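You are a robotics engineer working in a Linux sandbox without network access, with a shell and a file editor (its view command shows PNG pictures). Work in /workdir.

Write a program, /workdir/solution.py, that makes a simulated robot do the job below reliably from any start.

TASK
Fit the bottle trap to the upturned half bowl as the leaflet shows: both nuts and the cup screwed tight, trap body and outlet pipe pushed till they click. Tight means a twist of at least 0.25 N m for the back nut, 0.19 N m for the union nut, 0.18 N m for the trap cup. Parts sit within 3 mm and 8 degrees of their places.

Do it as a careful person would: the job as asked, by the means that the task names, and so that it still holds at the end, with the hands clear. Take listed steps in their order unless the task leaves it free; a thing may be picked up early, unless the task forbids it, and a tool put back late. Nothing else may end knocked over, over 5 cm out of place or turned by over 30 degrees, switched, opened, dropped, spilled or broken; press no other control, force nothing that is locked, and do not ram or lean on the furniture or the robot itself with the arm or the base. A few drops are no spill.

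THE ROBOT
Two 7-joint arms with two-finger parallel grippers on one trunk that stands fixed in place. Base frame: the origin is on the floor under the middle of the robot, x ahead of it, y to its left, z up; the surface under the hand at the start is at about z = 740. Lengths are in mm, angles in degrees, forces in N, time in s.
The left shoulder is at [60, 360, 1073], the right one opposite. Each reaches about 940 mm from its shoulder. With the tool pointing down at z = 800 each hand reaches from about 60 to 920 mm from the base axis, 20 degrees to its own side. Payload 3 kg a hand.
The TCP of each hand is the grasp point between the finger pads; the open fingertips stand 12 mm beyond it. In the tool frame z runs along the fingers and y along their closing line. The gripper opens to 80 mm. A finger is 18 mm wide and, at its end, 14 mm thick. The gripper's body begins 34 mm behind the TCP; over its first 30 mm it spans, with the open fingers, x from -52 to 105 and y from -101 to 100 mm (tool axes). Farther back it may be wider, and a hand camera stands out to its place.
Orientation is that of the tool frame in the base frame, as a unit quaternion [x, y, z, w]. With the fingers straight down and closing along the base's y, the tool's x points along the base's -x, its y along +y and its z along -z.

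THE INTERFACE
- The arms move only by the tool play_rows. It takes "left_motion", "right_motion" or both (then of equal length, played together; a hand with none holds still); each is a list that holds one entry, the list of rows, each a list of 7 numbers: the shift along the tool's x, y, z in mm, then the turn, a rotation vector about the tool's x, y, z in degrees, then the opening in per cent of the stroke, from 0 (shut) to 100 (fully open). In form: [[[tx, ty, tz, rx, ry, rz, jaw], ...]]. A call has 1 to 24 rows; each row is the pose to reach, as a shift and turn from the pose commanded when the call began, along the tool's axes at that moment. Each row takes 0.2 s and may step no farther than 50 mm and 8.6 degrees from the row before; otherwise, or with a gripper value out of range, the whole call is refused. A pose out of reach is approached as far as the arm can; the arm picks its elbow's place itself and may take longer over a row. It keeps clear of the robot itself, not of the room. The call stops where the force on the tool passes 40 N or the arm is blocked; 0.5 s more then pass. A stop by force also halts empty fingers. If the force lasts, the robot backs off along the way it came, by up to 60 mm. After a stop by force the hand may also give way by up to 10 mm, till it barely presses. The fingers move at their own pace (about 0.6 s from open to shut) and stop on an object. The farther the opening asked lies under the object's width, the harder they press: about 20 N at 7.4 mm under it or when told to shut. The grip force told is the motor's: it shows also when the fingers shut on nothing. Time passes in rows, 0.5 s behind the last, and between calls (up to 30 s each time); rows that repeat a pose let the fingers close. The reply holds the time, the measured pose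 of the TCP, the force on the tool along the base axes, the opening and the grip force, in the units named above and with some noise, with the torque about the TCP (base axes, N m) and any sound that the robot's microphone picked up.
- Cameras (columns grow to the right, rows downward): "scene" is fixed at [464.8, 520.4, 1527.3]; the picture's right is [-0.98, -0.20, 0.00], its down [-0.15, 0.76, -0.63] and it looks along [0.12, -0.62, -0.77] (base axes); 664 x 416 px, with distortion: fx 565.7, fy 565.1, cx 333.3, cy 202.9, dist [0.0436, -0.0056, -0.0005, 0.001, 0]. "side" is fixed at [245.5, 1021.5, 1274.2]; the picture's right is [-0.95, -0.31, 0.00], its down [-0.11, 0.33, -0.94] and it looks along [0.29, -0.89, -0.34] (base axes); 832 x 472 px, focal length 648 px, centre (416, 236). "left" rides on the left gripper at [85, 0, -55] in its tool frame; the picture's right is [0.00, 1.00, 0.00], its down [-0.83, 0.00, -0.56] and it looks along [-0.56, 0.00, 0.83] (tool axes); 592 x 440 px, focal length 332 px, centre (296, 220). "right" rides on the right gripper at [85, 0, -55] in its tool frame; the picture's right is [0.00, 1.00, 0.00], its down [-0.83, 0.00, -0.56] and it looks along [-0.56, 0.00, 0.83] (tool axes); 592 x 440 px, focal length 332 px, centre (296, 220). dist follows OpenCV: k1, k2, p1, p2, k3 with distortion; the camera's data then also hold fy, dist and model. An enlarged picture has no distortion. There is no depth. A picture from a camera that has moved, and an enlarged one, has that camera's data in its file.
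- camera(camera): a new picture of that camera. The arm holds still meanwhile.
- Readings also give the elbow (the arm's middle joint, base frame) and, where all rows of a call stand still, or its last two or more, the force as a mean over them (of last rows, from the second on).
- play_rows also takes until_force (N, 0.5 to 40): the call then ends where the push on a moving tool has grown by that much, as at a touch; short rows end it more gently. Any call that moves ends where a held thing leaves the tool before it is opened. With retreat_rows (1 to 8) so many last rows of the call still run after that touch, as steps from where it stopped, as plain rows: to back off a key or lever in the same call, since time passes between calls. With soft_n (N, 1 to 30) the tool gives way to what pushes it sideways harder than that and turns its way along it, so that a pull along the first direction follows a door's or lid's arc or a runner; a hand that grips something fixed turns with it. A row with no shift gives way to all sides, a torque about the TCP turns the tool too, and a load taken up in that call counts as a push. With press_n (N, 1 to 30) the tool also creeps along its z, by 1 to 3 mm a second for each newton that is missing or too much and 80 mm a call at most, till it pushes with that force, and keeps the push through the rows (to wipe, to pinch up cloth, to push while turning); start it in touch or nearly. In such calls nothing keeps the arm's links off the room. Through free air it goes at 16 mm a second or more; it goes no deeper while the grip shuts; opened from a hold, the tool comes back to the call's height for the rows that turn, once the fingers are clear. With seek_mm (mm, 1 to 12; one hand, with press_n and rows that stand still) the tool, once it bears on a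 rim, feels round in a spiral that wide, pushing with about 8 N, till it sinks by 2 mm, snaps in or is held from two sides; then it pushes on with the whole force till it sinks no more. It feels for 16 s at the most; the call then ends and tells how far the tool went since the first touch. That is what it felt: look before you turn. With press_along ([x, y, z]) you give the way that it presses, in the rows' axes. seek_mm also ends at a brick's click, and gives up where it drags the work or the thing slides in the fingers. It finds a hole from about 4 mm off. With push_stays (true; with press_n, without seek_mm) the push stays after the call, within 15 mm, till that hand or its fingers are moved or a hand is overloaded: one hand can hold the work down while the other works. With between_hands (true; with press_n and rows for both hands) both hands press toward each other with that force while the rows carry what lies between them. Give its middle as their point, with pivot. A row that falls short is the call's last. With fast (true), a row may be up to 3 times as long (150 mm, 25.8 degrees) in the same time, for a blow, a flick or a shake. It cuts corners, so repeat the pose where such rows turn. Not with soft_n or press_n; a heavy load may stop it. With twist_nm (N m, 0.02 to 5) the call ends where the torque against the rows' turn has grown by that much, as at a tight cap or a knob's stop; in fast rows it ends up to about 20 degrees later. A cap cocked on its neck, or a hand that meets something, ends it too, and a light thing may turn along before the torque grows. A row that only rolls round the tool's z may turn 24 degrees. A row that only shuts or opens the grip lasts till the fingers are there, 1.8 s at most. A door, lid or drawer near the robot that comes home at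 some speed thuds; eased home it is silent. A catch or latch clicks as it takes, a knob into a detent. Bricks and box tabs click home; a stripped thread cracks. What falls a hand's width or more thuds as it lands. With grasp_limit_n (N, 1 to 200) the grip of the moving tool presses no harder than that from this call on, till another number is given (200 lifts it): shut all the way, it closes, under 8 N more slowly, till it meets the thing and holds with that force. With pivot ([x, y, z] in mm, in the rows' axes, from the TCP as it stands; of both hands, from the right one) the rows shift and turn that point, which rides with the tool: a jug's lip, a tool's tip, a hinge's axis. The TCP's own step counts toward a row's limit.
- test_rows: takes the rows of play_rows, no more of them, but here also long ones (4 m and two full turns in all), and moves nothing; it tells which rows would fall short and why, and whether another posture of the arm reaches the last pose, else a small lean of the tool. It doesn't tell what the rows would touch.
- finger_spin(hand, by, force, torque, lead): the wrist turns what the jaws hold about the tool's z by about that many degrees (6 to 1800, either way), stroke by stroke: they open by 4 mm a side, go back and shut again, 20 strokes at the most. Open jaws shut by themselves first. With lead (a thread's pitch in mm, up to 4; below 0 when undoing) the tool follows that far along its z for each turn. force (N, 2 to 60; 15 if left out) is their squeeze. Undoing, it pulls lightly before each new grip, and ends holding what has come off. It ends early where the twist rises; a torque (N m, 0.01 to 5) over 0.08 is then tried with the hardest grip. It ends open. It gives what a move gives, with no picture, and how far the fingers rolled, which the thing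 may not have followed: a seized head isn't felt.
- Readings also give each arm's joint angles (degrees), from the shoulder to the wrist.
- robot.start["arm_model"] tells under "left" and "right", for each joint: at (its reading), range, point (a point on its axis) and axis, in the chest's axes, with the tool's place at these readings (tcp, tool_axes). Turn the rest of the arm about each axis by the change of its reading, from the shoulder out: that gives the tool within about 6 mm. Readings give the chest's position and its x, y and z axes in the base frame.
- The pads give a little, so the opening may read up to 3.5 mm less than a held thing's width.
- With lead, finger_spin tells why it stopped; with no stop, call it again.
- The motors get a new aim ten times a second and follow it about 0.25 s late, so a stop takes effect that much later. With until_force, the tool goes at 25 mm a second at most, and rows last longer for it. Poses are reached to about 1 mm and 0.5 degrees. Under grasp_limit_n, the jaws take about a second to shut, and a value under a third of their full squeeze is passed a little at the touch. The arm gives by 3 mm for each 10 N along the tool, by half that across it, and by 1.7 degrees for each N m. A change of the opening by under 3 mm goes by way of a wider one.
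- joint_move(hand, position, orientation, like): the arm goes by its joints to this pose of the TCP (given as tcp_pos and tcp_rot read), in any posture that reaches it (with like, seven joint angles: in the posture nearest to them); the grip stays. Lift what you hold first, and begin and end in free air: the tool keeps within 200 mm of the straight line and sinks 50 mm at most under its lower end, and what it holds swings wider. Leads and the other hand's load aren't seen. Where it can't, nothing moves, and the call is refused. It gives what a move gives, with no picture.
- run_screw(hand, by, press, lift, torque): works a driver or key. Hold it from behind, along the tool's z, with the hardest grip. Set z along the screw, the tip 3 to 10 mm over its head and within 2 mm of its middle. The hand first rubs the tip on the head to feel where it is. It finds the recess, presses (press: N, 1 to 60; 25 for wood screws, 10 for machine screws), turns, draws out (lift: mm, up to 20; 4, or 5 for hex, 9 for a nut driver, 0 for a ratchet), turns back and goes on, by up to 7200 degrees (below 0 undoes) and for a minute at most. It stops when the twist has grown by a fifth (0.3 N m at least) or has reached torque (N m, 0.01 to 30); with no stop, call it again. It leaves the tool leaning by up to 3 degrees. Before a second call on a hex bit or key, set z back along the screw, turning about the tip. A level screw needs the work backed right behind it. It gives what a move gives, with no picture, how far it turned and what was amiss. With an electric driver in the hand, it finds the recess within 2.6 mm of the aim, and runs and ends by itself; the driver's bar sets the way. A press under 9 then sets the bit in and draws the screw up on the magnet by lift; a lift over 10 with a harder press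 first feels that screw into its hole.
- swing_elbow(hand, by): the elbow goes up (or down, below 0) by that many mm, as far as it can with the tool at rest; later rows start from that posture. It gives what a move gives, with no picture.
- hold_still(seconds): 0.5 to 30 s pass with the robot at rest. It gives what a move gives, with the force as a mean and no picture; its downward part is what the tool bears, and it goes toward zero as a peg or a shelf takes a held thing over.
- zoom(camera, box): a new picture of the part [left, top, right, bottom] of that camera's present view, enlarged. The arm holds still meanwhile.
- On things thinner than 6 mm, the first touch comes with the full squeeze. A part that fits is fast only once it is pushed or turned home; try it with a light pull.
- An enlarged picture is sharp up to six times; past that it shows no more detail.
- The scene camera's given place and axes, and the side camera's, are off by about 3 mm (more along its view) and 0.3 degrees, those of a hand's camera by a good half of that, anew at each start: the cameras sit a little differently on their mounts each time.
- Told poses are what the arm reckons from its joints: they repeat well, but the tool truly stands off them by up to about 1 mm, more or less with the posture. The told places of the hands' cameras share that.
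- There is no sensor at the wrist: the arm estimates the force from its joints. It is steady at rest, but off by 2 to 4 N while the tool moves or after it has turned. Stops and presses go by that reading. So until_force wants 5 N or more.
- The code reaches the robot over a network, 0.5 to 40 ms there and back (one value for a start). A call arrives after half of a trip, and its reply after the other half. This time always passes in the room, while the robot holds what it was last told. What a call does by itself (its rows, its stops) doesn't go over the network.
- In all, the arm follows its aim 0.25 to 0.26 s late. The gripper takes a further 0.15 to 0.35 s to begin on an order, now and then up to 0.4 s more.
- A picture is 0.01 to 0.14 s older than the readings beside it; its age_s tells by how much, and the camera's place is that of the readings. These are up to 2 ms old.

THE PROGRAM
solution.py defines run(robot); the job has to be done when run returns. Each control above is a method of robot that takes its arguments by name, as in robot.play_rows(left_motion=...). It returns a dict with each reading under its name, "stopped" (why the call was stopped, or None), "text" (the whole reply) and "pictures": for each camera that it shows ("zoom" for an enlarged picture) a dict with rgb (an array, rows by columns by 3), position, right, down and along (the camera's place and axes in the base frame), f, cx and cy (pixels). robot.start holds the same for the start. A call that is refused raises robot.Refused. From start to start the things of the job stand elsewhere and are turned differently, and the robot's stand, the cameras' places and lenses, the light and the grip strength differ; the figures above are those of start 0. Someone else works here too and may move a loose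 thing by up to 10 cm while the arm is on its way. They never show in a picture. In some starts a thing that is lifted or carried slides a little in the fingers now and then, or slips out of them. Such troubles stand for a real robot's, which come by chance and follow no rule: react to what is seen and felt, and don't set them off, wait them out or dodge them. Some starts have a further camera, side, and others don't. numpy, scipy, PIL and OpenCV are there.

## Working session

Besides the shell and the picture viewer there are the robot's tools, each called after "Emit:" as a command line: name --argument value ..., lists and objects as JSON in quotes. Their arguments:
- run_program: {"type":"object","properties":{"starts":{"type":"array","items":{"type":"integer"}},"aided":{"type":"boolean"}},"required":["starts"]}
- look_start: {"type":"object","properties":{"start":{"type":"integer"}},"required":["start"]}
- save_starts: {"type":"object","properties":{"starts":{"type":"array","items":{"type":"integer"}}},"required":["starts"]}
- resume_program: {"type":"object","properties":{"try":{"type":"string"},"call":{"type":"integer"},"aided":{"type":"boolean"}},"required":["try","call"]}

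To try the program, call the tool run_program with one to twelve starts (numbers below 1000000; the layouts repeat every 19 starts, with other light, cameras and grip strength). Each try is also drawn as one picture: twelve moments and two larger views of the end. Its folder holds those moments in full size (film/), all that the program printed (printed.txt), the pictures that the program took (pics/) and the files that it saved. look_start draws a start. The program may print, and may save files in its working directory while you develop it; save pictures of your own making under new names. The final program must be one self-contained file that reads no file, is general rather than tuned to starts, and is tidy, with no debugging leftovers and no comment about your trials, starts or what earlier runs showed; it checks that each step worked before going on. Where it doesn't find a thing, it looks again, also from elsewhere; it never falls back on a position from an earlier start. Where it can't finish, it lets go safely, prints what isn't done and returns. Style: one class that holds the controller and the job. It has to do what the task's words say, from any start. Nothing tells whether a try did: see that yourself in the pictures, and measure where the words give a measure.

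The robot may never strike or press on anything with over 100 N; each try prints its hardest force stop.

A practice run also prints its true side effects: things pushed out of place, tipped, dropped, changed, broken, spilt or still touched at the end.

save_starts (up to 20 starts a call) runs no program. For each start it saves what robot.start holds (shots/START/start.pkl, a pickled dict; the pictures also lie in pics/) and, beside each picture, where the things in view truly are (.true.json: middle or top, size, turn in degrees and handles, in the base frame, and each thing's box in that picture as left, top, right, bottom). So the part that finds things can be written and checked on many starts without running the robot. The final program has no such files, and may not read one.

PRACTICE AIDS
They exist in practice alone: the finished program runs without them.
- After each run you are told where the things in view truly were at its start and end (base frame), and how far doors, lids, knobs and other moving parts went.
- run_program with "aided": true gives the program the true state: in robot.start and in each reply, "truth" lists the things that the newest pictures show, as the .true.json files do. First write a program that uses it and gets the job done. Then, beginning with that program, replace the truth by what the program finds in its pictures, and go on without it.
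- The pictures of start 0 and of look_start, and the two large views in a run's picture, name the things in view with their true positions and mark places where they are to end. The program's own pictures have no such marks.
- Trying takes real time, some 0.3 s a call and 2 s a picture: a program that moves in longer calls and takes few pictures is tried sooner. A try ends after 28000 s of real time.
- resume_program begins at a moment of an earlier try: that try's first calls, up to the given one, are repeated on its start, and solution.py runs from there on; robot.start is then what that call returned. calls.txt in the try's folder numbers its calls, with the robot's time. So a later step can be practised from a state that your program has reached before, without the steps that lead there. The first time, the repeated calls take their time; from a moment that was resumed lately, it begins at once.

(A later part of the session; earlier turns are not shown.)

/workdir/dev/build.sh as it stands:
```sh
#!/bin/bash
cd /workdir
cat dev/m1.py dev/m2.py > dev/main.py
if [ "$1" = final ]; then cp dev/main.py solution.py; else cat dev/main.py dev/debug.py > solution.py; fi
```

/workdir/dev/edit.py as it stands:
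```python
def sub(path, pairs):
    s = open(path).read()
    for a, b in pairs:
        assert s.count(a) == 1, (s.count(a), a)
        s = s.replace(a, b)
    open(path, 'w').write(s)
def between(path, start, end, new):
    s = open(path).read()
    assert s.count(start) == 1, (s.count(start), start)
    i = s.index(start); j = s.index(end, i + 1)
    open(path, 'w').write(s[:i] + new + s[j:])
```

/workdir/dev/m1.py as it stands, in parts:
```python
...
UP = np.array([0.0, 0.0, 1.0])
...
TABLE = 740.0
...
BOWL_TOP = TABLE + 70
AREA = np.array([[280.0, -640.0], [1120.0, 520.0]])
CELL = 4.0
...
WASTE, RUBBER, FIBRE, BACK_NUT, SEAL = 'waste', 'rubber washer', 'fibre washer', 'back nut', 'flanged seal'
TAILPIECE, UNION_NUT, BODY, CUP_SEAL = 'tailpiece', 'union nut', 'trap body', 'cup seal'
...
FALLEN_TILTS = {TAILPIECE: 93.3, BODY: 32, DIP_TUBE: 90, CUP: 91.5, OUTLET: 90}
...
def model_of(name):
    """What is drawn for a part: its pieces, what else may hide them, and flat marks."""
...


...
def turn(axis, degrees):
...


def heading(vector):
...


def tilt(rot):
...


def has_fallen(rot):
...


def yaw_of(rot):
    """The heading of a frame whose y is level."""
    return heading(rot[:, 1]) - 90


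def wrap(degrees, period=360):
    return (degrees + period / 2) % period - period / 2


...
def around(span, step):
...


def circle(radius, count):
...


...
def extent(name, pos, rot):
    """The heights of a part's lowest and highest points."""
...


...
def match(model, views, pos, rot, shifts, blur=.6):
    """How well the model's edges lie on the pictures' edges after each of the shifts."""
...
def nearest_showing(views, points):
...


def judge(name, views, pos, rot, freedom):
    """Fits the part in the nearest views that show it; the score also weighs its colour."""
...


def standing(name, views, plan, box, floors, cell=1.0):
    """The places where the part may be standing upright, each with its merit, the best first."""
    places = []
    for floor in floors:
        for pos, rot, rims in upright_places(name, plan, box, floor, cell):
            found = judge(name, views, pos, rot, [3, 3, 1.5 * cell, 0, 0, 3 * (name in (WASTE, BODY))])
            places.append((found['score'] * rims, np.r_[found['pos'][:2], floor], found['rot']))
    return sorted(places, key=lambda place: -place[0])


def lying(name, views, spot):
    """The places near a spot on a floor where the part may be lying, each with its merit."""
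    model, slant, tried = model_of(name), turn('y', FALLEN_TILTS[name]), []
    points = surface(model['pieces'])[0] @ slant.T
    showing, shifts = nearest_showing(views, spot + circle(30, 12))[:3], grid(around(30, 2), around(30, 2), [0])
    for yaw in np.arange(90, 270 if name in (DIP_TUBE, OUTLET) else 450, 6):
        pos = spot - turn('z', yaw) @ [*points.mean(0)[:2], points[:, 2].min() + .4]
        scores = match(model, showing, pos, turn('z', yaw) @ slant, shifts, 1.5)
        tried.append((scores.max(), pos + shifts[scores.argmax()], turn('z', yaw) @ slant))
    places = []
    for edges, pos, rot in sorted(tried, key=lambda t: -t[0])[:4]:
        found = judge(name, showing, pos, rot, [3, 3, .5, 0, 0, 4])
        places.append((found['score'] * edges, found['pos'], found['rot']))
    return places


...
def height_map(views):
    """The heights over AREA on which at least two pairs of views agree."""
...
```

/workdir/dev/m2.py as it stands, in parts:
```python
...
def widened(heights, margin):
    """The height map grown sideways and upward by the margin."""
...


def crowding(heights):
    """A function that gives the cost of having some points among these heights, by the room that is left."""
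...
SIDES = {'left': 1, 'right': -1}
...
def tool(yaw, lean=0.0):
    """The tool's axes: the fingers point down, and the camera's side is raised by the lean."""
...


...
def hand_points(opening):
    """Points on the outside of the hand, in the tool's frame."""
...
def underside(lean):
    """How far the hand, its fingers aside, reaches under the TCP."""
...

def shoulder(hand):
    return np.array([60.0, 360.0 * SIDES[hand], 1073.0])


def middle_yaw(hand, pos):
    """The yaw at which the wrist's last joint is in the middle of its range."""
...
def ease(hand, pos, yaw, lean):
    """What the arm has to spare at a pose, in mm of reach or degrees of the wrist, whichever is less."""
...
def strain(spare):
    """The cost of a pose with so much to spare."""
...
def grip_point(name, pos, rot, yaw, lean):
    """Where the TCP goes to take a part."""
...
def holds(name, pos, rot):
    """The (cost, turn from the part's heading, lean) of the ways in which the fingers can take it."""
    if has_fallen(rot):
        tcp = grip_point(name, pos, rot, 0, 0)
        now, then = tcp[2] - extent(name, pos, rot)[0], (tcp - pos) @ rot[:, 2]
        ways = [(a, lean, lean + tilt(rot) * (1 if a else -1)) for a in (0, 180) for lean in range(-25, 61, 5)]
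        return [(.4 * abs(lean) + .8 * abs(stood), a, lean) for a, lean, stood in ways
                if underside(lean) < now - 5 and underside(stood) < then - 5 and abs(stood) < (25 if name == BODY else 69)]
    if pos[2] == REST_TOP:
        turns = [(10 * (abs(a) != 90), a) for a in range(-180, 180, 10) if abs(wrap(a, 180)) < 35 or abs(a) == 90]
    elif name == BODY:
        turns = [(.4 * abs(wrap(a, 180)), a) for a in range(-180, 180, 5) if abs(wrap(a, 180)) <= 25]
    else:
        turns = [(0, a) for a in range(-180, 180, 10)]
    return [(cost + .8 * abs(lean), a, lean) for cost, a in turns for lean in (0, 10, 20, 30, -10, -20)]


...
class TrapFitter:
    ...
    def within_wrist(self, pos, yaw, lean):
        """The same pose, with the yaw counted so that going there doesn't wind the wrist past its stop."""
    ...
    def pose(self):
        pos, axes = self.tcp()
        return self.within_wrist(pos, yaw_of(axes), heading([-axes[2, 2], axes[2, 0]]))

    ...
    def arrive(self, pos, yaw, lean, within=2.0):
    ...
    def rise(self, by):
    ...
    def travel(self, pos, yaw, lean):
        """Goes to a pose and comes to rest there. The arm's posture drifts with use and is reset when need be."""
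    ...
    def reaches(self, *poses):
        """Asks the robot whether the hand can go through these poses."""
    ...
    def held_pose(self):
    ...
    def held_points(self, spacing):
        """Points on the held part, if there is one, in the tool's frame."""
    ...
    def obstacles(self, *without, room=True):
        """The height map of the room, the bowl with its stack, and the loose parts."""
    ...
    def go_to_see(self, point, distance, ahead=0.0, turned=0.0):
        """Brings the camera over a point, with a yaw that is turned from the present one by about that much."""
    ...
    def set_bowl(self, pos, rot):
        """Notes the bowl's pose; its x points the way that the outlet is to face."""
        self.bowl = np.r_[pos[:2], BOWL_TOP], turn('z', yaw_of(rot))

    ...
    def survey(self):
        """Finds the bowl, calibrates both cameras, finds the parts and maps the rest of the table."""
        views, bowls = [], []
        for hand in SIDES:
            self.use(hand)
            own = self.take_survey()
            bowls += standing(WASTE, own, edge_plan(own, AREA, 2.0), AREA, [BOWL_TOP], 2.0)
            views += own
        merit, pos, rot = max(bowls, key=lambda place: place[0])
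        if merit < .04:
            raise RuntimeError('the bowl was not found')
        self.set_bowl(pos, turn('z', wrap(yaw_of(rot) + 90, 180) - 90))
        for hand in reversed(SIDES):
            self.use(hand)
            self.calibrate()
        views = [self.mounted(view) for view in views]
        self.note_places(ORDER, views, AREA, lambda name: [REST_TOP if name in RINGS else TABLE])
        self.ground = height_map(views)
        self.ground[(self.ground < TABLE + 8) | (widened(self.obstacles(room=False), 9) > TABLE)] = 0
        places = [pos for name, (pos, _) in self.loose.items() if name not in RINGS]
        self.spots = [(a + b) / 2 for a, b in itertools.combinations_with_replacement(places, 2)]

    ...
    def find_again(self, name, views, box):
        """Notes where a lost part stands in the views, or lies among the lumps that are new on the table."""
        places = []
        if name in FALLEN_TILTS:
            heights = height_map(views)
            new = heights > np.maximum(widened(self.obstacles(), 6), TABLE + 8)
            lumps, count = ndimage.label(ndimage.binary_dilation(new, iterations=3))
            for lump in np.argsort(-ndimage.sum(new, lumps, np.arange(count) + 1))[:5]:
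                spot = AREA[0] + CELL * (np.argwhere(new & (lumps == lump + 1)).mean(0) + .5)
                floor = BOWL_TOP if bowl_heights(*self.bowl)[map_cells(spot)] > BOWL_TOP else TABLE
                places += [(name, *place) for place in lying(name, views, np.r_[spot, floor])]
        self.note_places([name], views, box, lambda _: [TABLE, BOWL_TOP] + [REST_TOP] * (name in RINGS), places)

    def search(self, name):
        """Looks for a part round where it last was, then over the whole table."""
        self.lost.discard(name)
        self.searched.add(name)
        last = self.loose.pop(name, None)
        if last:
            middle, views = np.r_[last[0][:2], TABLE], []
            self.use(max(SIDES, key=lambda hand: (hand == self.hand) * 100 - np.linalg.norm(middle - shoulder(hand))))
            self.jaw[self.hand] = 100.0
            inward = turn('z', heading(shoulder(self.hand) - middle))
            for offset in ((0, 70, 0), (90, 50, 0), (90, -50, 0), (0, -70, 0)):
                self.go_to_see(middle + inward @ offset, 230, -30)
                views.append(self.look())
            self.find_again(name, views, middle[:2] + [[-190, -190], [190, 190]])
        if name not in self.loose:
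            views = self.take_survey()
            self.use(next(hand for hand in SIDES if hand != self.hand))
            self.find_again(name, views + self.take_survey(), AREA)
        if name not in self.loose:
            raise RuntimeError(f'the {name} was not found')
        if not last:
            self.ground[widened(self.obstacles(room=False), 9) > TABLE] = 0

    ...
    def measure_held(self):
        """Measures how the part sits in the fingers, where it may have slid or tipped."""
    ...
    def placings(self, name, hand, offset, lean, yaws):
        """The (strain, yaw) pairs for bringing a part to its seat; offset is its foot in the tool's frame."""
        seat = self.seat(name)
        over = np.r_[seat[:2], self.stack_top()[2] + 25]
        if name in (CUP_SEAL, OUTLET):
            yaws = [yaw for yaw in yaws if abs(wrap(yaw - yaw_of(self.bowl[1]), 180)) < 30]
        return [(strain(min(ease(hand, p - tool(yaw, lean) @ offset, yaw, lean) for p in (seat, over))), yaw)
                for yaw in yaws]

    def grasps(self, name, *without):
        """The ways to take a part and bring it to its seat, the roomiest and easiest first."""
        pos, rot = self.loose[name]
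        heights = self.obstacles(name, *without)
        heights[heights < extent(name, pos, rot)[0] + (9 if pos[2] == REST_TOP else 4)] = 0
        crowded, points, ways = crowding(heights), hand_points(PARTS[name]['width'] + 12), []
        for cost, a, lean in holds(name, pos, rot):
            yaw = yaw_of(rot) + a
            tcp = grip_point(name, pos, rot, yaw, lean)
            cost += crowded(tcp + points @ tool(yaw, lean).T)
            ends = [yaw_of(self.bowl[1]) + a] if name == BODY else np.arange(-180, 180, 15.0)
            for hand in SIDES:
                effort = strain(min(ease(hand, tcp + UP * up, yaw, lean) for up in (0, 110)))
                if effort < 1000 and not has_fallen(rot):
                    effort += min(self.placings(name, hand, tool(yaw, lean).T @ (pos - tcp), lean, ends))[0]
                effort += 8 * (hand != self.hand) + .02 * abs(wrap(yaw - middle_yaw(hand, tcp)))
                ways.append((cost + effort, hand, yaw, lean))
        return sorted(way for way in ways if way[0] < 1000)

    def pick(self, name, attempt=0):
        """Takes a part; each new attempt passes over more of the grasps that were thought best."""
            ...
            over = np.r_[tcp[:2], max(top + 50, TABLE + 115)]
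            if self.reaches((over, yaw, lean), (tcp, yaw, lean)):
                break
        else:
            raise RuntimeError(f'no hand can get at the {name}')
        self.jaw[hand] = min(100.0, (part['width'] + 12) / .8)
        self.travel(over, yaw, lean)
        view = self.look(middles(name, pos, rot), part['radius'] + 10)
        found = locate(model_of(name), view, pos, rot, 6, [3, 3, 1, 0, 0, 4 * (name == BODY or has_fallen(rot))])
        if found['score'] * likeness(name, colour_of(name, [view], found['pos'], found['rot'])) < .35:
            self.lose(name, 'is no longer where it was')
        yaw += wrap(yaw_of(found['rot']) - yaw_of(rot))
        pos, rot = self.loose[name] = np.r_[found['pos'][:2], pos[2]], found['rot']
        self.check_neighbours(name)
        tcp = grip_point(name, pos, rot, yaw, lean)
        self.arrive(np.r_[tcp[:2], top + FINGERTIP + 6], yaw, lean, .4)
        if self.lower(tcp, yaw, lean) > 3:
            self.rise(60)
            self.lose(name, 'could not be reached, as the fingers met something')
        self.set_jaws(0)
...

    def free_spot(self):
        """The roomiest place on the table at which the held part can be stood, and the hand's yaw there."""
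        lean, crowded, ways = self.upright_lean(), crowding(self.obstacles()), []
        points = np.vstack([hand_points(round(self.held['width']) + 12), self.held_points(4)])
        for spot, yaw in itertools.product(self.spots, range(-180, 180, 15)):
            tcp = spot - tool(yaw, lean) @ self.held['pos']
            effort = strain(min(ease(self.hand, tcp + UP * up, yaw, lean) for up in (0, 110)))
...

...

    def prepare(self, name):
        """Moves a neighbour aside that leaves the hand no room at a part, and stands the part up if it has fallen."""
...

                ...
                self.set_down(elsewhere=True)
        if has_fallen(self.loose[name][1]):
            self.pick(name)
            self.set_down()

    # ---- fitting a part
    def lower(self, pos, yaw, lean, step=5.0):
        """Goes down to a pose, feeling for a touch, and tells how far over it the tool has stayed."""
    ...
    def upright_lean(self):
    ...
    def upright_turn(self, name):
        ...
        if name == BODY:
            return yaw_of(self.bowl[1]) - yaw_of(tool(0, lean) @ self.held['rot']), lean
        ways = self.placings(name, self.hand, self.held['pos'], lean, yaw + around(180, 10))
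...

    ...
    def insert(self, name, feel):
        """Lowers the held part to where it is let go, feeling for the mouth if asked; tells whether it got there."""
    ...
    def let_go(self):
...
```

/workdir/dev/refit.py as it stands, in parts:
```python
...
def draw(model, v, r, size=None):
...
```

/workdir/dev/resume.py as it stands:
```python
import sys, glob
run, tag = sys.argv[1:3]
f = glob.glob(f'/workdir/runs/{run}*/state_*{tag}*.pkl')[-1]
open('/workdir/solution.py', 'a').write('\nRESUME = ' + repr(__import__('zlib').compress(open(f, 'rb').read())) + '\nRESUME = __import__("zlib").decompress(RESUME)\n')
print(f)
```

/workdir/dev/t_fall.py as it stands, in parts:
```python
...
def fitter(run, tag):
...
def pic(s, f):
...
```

View /workdir/dev/v.png

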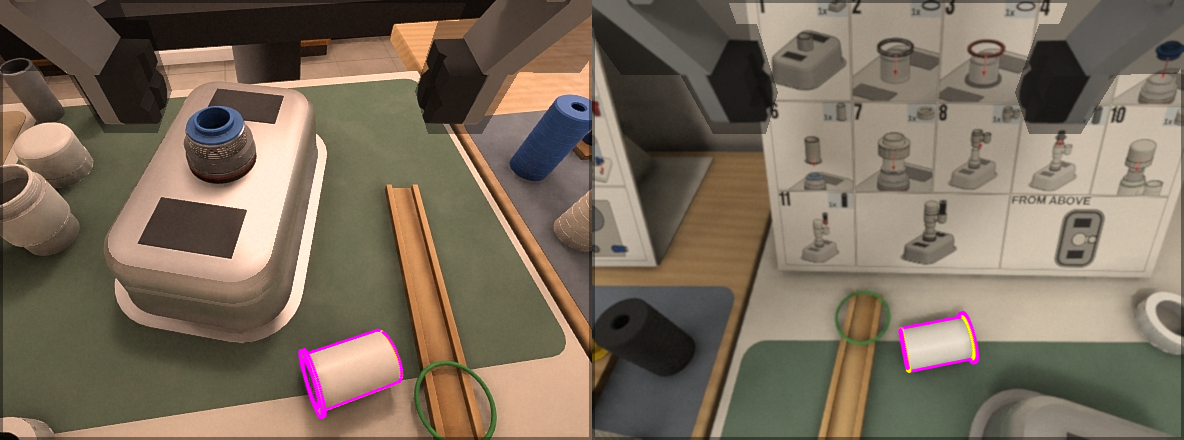

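```bash
cd /workdir; python - <<'E'
import sys; sys.path.insert(0, 'dev')
from edit import *
M = 'dev/m2.py'
sub('dev/m1.py', [("places.append((found['score'] * edges,", "places.append((2.5 * found['score'] * edges,")])
between(M, '''            heights = height_map(views)
            new =''', '''                floor = BOWL_TOP if''', '''            new = height_map(views) > np.maximum(widened(self.obstacles(), 10), TABLE + 8)
            dense = cv2.GaussianBlur(new.astype(np.float32), (0, 0), 22 / CELL)
            peaks = np.argwhere(dense == cv2.dilate(dense, np.ones((9, 9))))
            for spot in AREA[0] + CELL * (peaks[np.argsort(-dense[tuple(peaks.T)])[:5]] + .5):
''')
sub(M, [
('''            inward = turn('z', heading(shoulder(self.hand) - middle))
            for offset in ((0, 70, 0), (90, 50, 0), (90, -50, 0), (0, -70, 0)):
                self.go_to_see(middle + inward @ offset, 230, -30)
''', '''            for offset in circle(62, 4):
                self.go_to_see(middle + offset, 240, -85)
'''),
('''        return [(.4 * abs(lean) + .8 * abs(stood), a, lean) for a, lean, stood in ways
                if underside(lean) < now - 5 and underside(stood) < then - 5 and abs(stood) < (25 if name == BODY else 69)]
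''', '''        return [(.4 * abs(lean) + (.8 * abs(stood) if can_stand(stood, then) else 150), a, lean)
                for a, lean, stood in ways if underside(lean) < now - 5 and (name != BODY or abs(stood) < 25)]
'''),
('''def shoulder(hand):''', '''def can_stand(lean, height):
    """Whether the hand clears the table at this lean, with the TCP that high."""
    return abs(lean) < 69 and underside(lean) < height - 4


def shoulder(hand):'''),
('''        if has_fallen(self.loose[name][1]):
            self.pick(name)
            self.set_down()
''', '''        for _ in range(3):
            if not has_fallen(self.loose[name][1]):
                return
            self.pick(name)
            self.set_down()
        raise RuntimeError(f'the {name} could not be stood up')
'''),
])
between(M, '    def free_spot(self):', '    def prepare(self', '''    def landing(self, spot, yaw):
        """The pose at which the held part rests on a spot: upright if the hold allows, or else as it lay."""
        lean = self.upright_lean()
        if not self.held['origin'] and not can_stand(lean, 3 - self.held['pos'] @ self.held['rot'][:, 2]):
            lean -= np.sign(lean) * FALLEN_TILTS[self.held['name']]
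        axes = tool(yaw, lean)
        lowest = extent(self.held['name'], np.zeros(3), axes @ self.held['rot'])[0]
        return spot - UP * lowest - axes @ self.held['pos'], yaw, lean

    def free_spot(self):
        """The roomiest place on the table for the held part, and the hand's yaw there."""
        crowded, hand, ways = crowding(self.obstacles()), hand_points(round(self.held['width']) + 12), []
        for yaw in range(-180, 180, 15):
            offset, _, lean = self.landing(np.zeros(3), yaw)
            turns, rot = [(yaw, lean)], tool(yaw, lean) @ self.held['rot']
            turns += [(yaw_of(rot), 55)] * int(has_fallen(rot))
            points = np.vstack([self.held_points(4) @ tool(yaw, lean).T] + [hand @ tool(*t).T for t in turns])
            for spot in self.spots:
                tcp = spot + offset
                effort = strain(min(ease(self.hand, tcp + UP * up, *t) for up in (0, 110) for t in turns))
                if effort < 1000:
                    apart = min([110] + [np.linalg.norm(spot - pos) for pos, _ in self.loose.values()])
                    effort += crowded(tcp + points) - apart / 2 + np.linalg.norm(tcp - self.pose()[0]) / 20
                    ways.append((effort + .05 * abs(wrap(yaw - middle_yaw(self.hand, tcp))), spot, (tcp, yaw, lean)))
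        for effort, spot, (tcp, yaw, lean) in sorted(ways, key=lambda way: way[0])[:12]:
            if effort < 800 and self.reaches((tcp + 110 * UP, yaw, lean), (tcp, yaw, lean)):
                return spot, yaw
        raise RuntimeError(f'there is no room to set the {self.held["name"]} down')

    def set_down(self, elsewhere=False):
        """Puts the held part back where it stood or, if asked or if it had fallen, on a free spot."""
        spot, yaw = self.free_spot() if elsewhere or not self.held['origin'] else self.held['origin']
        self.travel(*self.landing(spot + 40 * UP, yaw))
        self.measure_held()
        self.arrive(*self.landing(spot + 15 * UP, yaw))
        self.lower(*self.landing(spot - .5 * UP, yaw), 3)
        pos, rot = self.held_pose()
        self.loose[self.held['name']] = (pos, rot) if has_fallen(rot) else (spot, turn('z', yaw_of(rot)))
        self.let_go()
        self.rise(80)

''')
E
dev/build.sh; python dev/t_fall.py 2>&1 | sed 's/np.float64//g; s/array//g' | grep -v '^\[((' | cut -c1-300
```

```text
  lying [ 454. -390.  740.] [(0.03, ([ 415., -353.,  753.]), -9), (0.02, ([ 414., -359.,  753.]), -1), (0.02, ([ 414., -383.,  753.]), 13)]
  lying [ 634. -182.  740.] [(0.02, ([ 649., -119.,  753.]), -73), (0.01, ([ 640., -120.,  754.]), -66), (0.01, ([ 632., -125.,  753.]), -58)]
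  lying [ 514. -282.  740.] [(0.03, ([ 553., -277.,  753.]), -155), (0.03, ([ 553., -276.,  753.]), -154), (0.02, ([ 554., -281.,  754.]), -162)]
  lying [1118.  478.  740.] [(0.0, ([1088.,  413.,  753.]), 90), (0.0, ([1092.,  413.,  753.]), -264), (0.0, ([1095.,  413.,  753.]), -258)]
  lying [1118.  482.  740.] [(0.0, ([1088.,  417.,  753.]), 90), (0.0, ([1092.,  417.,  753.]), -264), (0.0, ([1095.,  417.,  753.]), -258)]
  standing [(0.1, ([ 681., -196.,  740.])), (0.09, ([ 686., -197.,  740.])), (0.03, ([613., -36., 810.]))]
trap body 4 28 s None
  lying [ 678. -162.  740.] [(0.03, ([ 644., -166.,  763.]), 73), (0.02, ([ 688., -146.,  762.]), -195), (0.02, ([ 658., -174.,  763.]), -270)]
  lying [546.  10. 740.] [(0.03, ([528.,  17., 762.]), -109), (0.04, ([526.,  18., 762.]), -100), (0.03, ([531.,  14., 762.]), -114)]
  lying [778. -18. 740.] [(0.4, ([787., -22., 762.]), -259), (0.35, ([787., -22., 762.]), -260), (0.17, ([775.,  41., 761.]), -79)]
  lying [ 430. -126.  740.] [(0.05, ([ 473., -105.,  762.]), -116), (0.05, ([ 473., -105.,  762.]), -119), (0.04, ([ 468., -102.,  762.]), -111)]
  lying [646.  94. 740.] [(0.01, ([675.,  82., 762.]), -269), (0.02, ([640.,  89., 762.]), -256), (0.01, ([680.,  82., 762.]), -267)]
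  standing [(0.02, ([831.,  20., 740.])), (0.02, ([625., -77., 810.])), (0.02, ([812.,  62., 740.]))]
tailpiece 4 17 s [786.53 -21.81 762.03]
[(160.0, 0, -25), (158.0, 0, -20), (156.0, 0, -15), (154.0, 0, -10), (152.0, 0, -5), (150.0, 0, 0), (152.0, 0, 5), (154.0, 0, 10), (156.0, 0, 15), (158.0, 0, 20), (160.0, 0, 25), (162.0, 0, 30), (164.0, 0, 35), (166.0, 0, 40), (168.0, 0, 45), ((54.640000911761256), 0, 50), ((52.64000091176125), 0, 5
[]
  lying [782.  10. 740.] [(0.44, ([785., -24., 763.]), -260), (0.42, ([784., -24., 763.]), -262), (0.19, ([772.,  42., 762.]), -78)]
  lying [526.  14. 740.] [(0.06, ([507.,  -1., 762.]), -16), (0.06, ([507.,  -1., 762.]), -16), (0.06, ([549.,  32., 762.]), -108)]
  lying [ 658. -162.  740.] [(0.05, ([ 620., -156.,  762.]), 60), (0.07, ([ 623., -159.,  762.]), 73), (0.07, ([ 621., -159.,  762.]), 72)]
  lying [618.  98. 740.] [(0.02, ([648., 100., 763.]), -91), (0.02, ([649., 100., 762.]), -96), (0.02, ([626., 113., 763.]), -106)]
  lying [726. 442. 740.] [(0.12, ([742., 451., 763.]), -88), (0.12, ([743., 451., 762.]), -91), (0.12, ([747., 450., 762.]), -102)]
  standing [(0.11, ([ 423., -308.,  740.])), (0.08, ([ 458., -400.,  740.])), (0.08, ([ 894., -154.,  740.]))]
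tailpiece 20 27 s [784.63 -23.6  763.18]
[(160.0, 0, -25), (158.0, 0, -20), (156.0, 0, -15), (154.0, 0, -10), (152.0, 0, -5), (150.0, 0, 0), (152.0, 0, 5), (154.0, 0, 10), (156.0, 0, 15), (158.0, 0, 20), (160.0, 0, 25), (162.0, 0, 30), (164.0, 0, 35), (166.0, 0, 40), (168.0, 0, 45), ((54.639999881732706), 0, 50), ((52.639999881732706), 0, 
[]
```

```bash
cd /workdir; cat > dev/t_fall2.py <<'E'
from t_fall import *
np.set_printoptions(suppress=True, precision=1)
def mapimg(s, *without):
    h=s.obstacles(*without); return Image.fromarray(cv2.applyColorMap(np.clip((h-730)*2,0,255).astype(np.uint8),cv2.COLORMAP_TURBO)[::-1,::-1,::-1]).resize((h.shape[1]*2,h.shape[0]*2),0)
s=fitter('027_start0','seal'); name=TAILPIECE
pos,rot=np.array([786.5,-21.8,762.3]),turn('z',101)@turn('y',93.3); s.loose[name]=pos,rot
h=s.obstacles(name); h[h<744]=0; cr=crowding(h)
for c,a,lean in holds(name,pos,rot):
    if lean in (-25,0,20,50,55):
        yaw=yaw_of(rot)+a; tcp=grip_point(name,pos,rot,yaw,lean)
        print(round(c),a,lean,tcp,cr(tcp+hand_points(50)@tool(yaw,lean).T),[round(ease(h_,tcp,yaw,lean)) for h_ in SIDES])
a=mapimg(s)
s=fitter('044_start59','union'); s.loose.pop(BODY)
views=[pic(s,f) for f in sorted(glob.glob(f'/workdir/runs/044_start59/pics/*t.png')) if int(f.split('/')[-1].split('_')[0]) in range(824,900)]
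s.find_again(BODY,views,AREA); p,R=s.loose[BODY]; print(p,yaw_of(R),tilt(R),[(round(w[0]),*w[1:]) for w in s.grasps(BODY)[:4]])
b=draw(model_of(BODY),nearest_showing(views,p+circle(30,12))[0],dict(pos=p,rot=R))
out=Image.new('RGB',(1180,440)); out.paste(a,(0,0)); out.paste(b,(588,0)); out.save('/workdir/dev/v.png')
s=fitter('044_start59','tailpiece'); s.loose[BODY]=np.array([668,-190,740.]),turn('z',-10)
for w in ((),(BODY,)): print([(round(x[0]),*x[1:]) for x in s.grasps(UNION_NUT,*w)[:4]])
print([(round(x[0]),*x[1:]) for x in s.grasps(BODY)[:4]])
E
cd dev; python t_fall2.py 2>&1 | sed 's/np.float64//g; s/array//g' | cut -c1-250
```

```text
160 0 -25 [777.5  24.3 759.6] 963 [-64, -12]
150 0 0 [777.5  24.3 759.6] 963 [-16, -29]
158 0 20 [777.5  24.3 759.6] 963 [-16, -53]
55 0 50 [777.5  24.3 759.6] 963 [-16, -102]
53 0 55 [777.5  24.3 759.6] 963 [-16, -110]
65 180 -25 [777.5  24.3 759.6] 963 [32, -60]
150 180 0 [777.5  24.3 759.6] 963 [-7, -29]
158 180 20 [777.5  24.3 759.6] 963 [-52, -14]
170 180 50 [777.5  24.3 759.6] 963 [-128, -12]
172 180 55 [777.5  24.3 759.6] 963 [-140, -14]
  lying [ 662. -190.  740.] [(0.31, ([ 650., -186.,  753.]), -12), (0.33, ([ 650., -184.,  754.]), -18), (0.38, ([ 652., -182.,  753.]), -24)]
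  lying [ 714. -202.  740.] [(0.31, ([ 650., -186.,  753.]), -12), (0.34, ([ 650., -184.,  754.]), -18), (0.39, ([ 652., -182.,  753.]), -24)]
  lying [586. 214. 740.] [(0.01, ([633., 235., 753.]), -181), (0.01, ([632., 234., 753.]), -187), (0.01, ([570., 238., 753.]), 2)]
  lying [ 418. -122.  740.] [(0.0, ([ 375., -121.,  753.]), 5), (0.0, ([408., -90., 754.]), -106), (0.0, ([420., -84., 753.]), -152)]
  lying [ 518. -522.  740.] [(0.01, ([ 507., -570.,  753.]), -263), (0.01, ([ 506., -570.,  753.]), 90), (0.0, ([ 582., -493.,  753.]), -181)]
  standing [(0.06, ([ 710., -489.,  740.])), (0.04, ([ 684., -196.,  740.])), (0.04, ([1118.,  103.,  810.]))]
[ 651.5 -181.8  753.4] -23.62073623259556 32.00000326397498 [(163, 'right', (-23.62073623259556), 30), (165, 'right', (-23.62073623259556), 25), (166, 'right', (-23.62073623259556), 35), (167, 'right', (-23.62073623259556), 20)]
[(971, 'right', (59.99999999971456), 0), (971, 'right', (49.99999999971456), 0), (971, 'right', (69.99999999971456), 0), (971, 'right', (39.99999999971456), 0)]
[(483, 'right', (169.99999999971456), 20), (491, 'right', (169.99999999971456), 30), (971, 'right', (59.99999999971456), 0), (971, 'right', (49.99999999971456), 0)]
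[(59, 'right', (-170.0), 0), (66, 'right', (-165.0), 0), (67, 'right', (-170.0), -10), (74, 'right', (15.000000000000014), 0)]
```

View /workdir/dev/v.png

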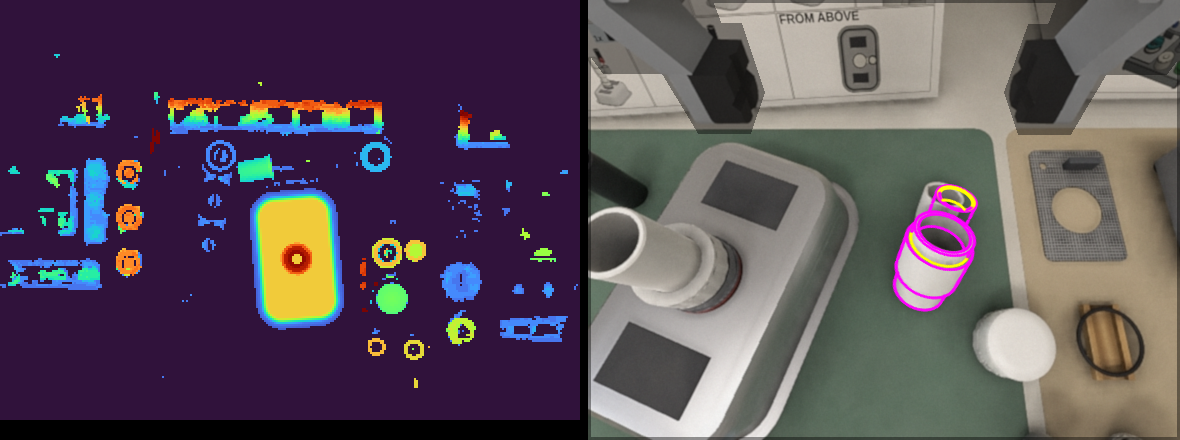

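```bash
cd /workdir; python - <<'E'
import sys; sys.path.insert(0, 'dev')
from edit import *
M = 'dev/m2.py'
sub('dev/m1.py', [
('''        found = judge(name, showing, pos, rot, [3, 3, .5, 0, 0, 4])
''', '''        rolls = [rot @ turn('z', a) for a in around(30 * (name == BODY), 5)]
        rot = max(rolls, key=lambda roll: match(model, showing, pos, roll, np.zeros((1, 3)), 1.5)[0])
        found = judge(name, showing, pos, rot, [3, 3, 1, *free_turns(name, rot)])
'''),
('''def wrap(degrees''', '''def facing(rot):
    """The heading of a part: of its top if it has fallen, and else of its x."""
    return heading(rot[:, 2 if has_fallen(rot) else 0])


def free_turns(name, rot):
    """How far a loose part may be turned from its supposed pose, about x, y and z."""
    tipped = name == BODY and has_fallen(rot)
    return [4 * tipped, 4 * tipped, 4 * (name in (WASTE, BODY) or has_fallen(rot))]


def wrap(degrees'''),
("[3, 3, 1.5 * cell, 0, 0, 3 * (name in (WASTE, BODY))])", "[3, 3, 1.5 * cell, *free_turns(name, rot)])"),
])
sub(M, [
("            yaw = yaw_of(rot) + a\n", "            yaw = facing(rot) + a\n"),
("[3, 3, 1, 0, 0, 4 * (name == BODY or has_fallen(rot))])", "[3, 3, 1, *free_turns(name, rot)])"),
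("yaw += wrap(yaw_of(found['rot']) - yaw_of(rot))", "yaw += wrap(facing(found['rot']) - facing(rot))"),
("turns += [(yaw_of(rot), 55)]", "turns += [(facing(rot), 55)]"),
("(spot, turn('z', yaw_of(rot)))", "(spot, turn('z', facing(rot)))"),
("return yaw_of(self.bowl[1]) - yaw_of(tool(0, lean) @ self.held['rot']), lean", "return facing(self.bowl[1]) - facing(tool(0, lean) @ self.held['rot']), lean"),
("ends = [yaw_of(self.bowl[1]) + a]", "ends = [facing(self.bowl[1]) + a]"),
("wrap(yaw - yaw_of(self.bowl[1]), 180)", "wrap(yaw - facing(self.bowl[1]), 180)"),
("turn('z', wrap(yaw_of(rot) + 90, 180) - 90)", "turn('z', wrap(facing(rot) + 90, 180) - 90)"),
("np.r_[pos[:2], BOWL_TOP], turn('z', yaw_of(rot))", "np.r_[pos[:2], BOWL_TOP], turn('z', facing(rot))"),
("self.within_wrist(pos, yaw_of(axes),", "self.within_wrist(pos, heading(axes[:, 1]) - 90,"),
])
between('dev/m1.py', 'def yaw_of(rot):', 'def facing(rot)', '')
E
sed -i 's/yaw_of/facing/g' dev/debug.py dev/t_fall.py dev/t_fall2.py; grep -n yaw_of dev/m?.py; dev/build.sh; cd dev; python t_fall2.py 2>&1 | sed 's/np.float64//g; s/array//g' | cut -c1-250 | sed -n '11,12p;17p'; cd ..; python dev/resume.py 044_start51 dip
```

```text
  lying [ 662. -190.  740.] [(0.49, ([ 651., -182.,  754.]), -23), (0.47, ([ 651., -182.,  754.]), -24), (0.47, ([ 651., -182.,  753.]), -24)]
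  lying [ 714. -202.  740.] [(0.49, ([ 651., -182.,  754.]), -23), (0.49, ([ 651., -182.,  754.]), -24), (0.48, ([ 651., -182.,  753.]), -24)]
[ 651.4 -181.8  753.6] -23.36865711492711 32.15131214139258 [(163, 'right', (-23.36865711492711), 30), (165, 'right', (-23.36865711492711), 25), (166, 'right', (-23.36865711492711), 35), (167, 'right', (-23.36865711492711), 20)]
/workdir/runs/044_start51/state_654_dip_tube.pkl
```

Emit:
resume_program --try "044_start51" --call 654 --aided true

```text
start 51: the program ran to its end; ended at 1486 s after 185 calls; force stops 0; side effects: none; picture: runs/045_start51/film.png
truly, at the start (base frame, mm): upturned half bowl middle [638.0, 49.0, 793.0], turned -93.0 degrees; rubber washer middle [525.0, 224.0, 751.0], turned -83.0 degrees; fibre washer middle [614.0, 235.0, 750.0], turned -83.0 degrees; flanged seal middle [441.0, 155.0, 748.0], turned -177.0 degrees; flanged tailpiece middle [770.0, -130.0, 771.0], turned 154.0 degrees; dip tube middle [451.0, 68.0, 774.0], turned -53.0 degrees; cup seal middle [704.0, 246.0, 751.0], turned -83.0 degrees; back nut middle [429.0, 249.0, 747.0], turned -25.0 degrees; union nut middle [430.0, -206.0, 751.0], turned -58.0 degrees; trap body middle [675.0, -122.0, 777.0], turned 71.0 degrees; trap cup middle [460.0, -120.0, 764.0], turned 3.0 degrees; outlet pipe middle [533.0, -183.0, 777.0], turned -3.0 degrees; blue filter cartridge middle [595.0, 362.0, 782.0], turned -90.0 degrees; white filter cartridge middle [685.0, 362.0, 782.0], turned -90.0 degrees; washer rest middle [614.0, 235.0, 744.0], turned -83.0 degrees; outlet elbow middle [570.0, 442.0, 763.0], turned -90.0 degrees
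truly, at the end (base frame, mm): upturned half bowl middle [631.0, 53.0, 793.0], turned -148.0 degrees; rubber washer middle [632.0, 53.0, 812.0], turned -138.0 degrees; fibre washer middle [632.0, 53.0, 816.0], turned -138.0 degrees; flanged seal middle [631.0, 53.0, 845.0], turned 140.0 degrees; flanged tailpiece middle [632.0, 53.0, 879.0], turned 117.0 degrees; dip tube middle [631.0, 52.0, 949.0], turned -70.0 degrees; cup seal middle [632.0, 52.0, 950.0], turned -74.0 degrees; back nut middle [631.0, 53.0, 825.0], turned -92.0 degrees; union nut middle [631.0, 53.0, 844.0], turned 172.0 degrees; trap body middle [609.0, 46.0, 924.0], turned -164.0 degrees; trap cup middle [632.0, 53.0, 975.0], turned 156.0 degrees; outlet pipe middle [577.0, 37.0, 982.0], turned -53.0 degrees; spray arm middle [460.0, -505.0, 750.0], turned -90.0 degrees; blue nozzle middle [537.0, -535.0, 747.0], turned -90.0 degrees; orange nozzle middle [537.0, -475.0, 749.0], turned -90.0 degrees; bridge link middle [570.0, 516.0, 763.0], turned -90.0 degrees
done 19 time 1486.5
```

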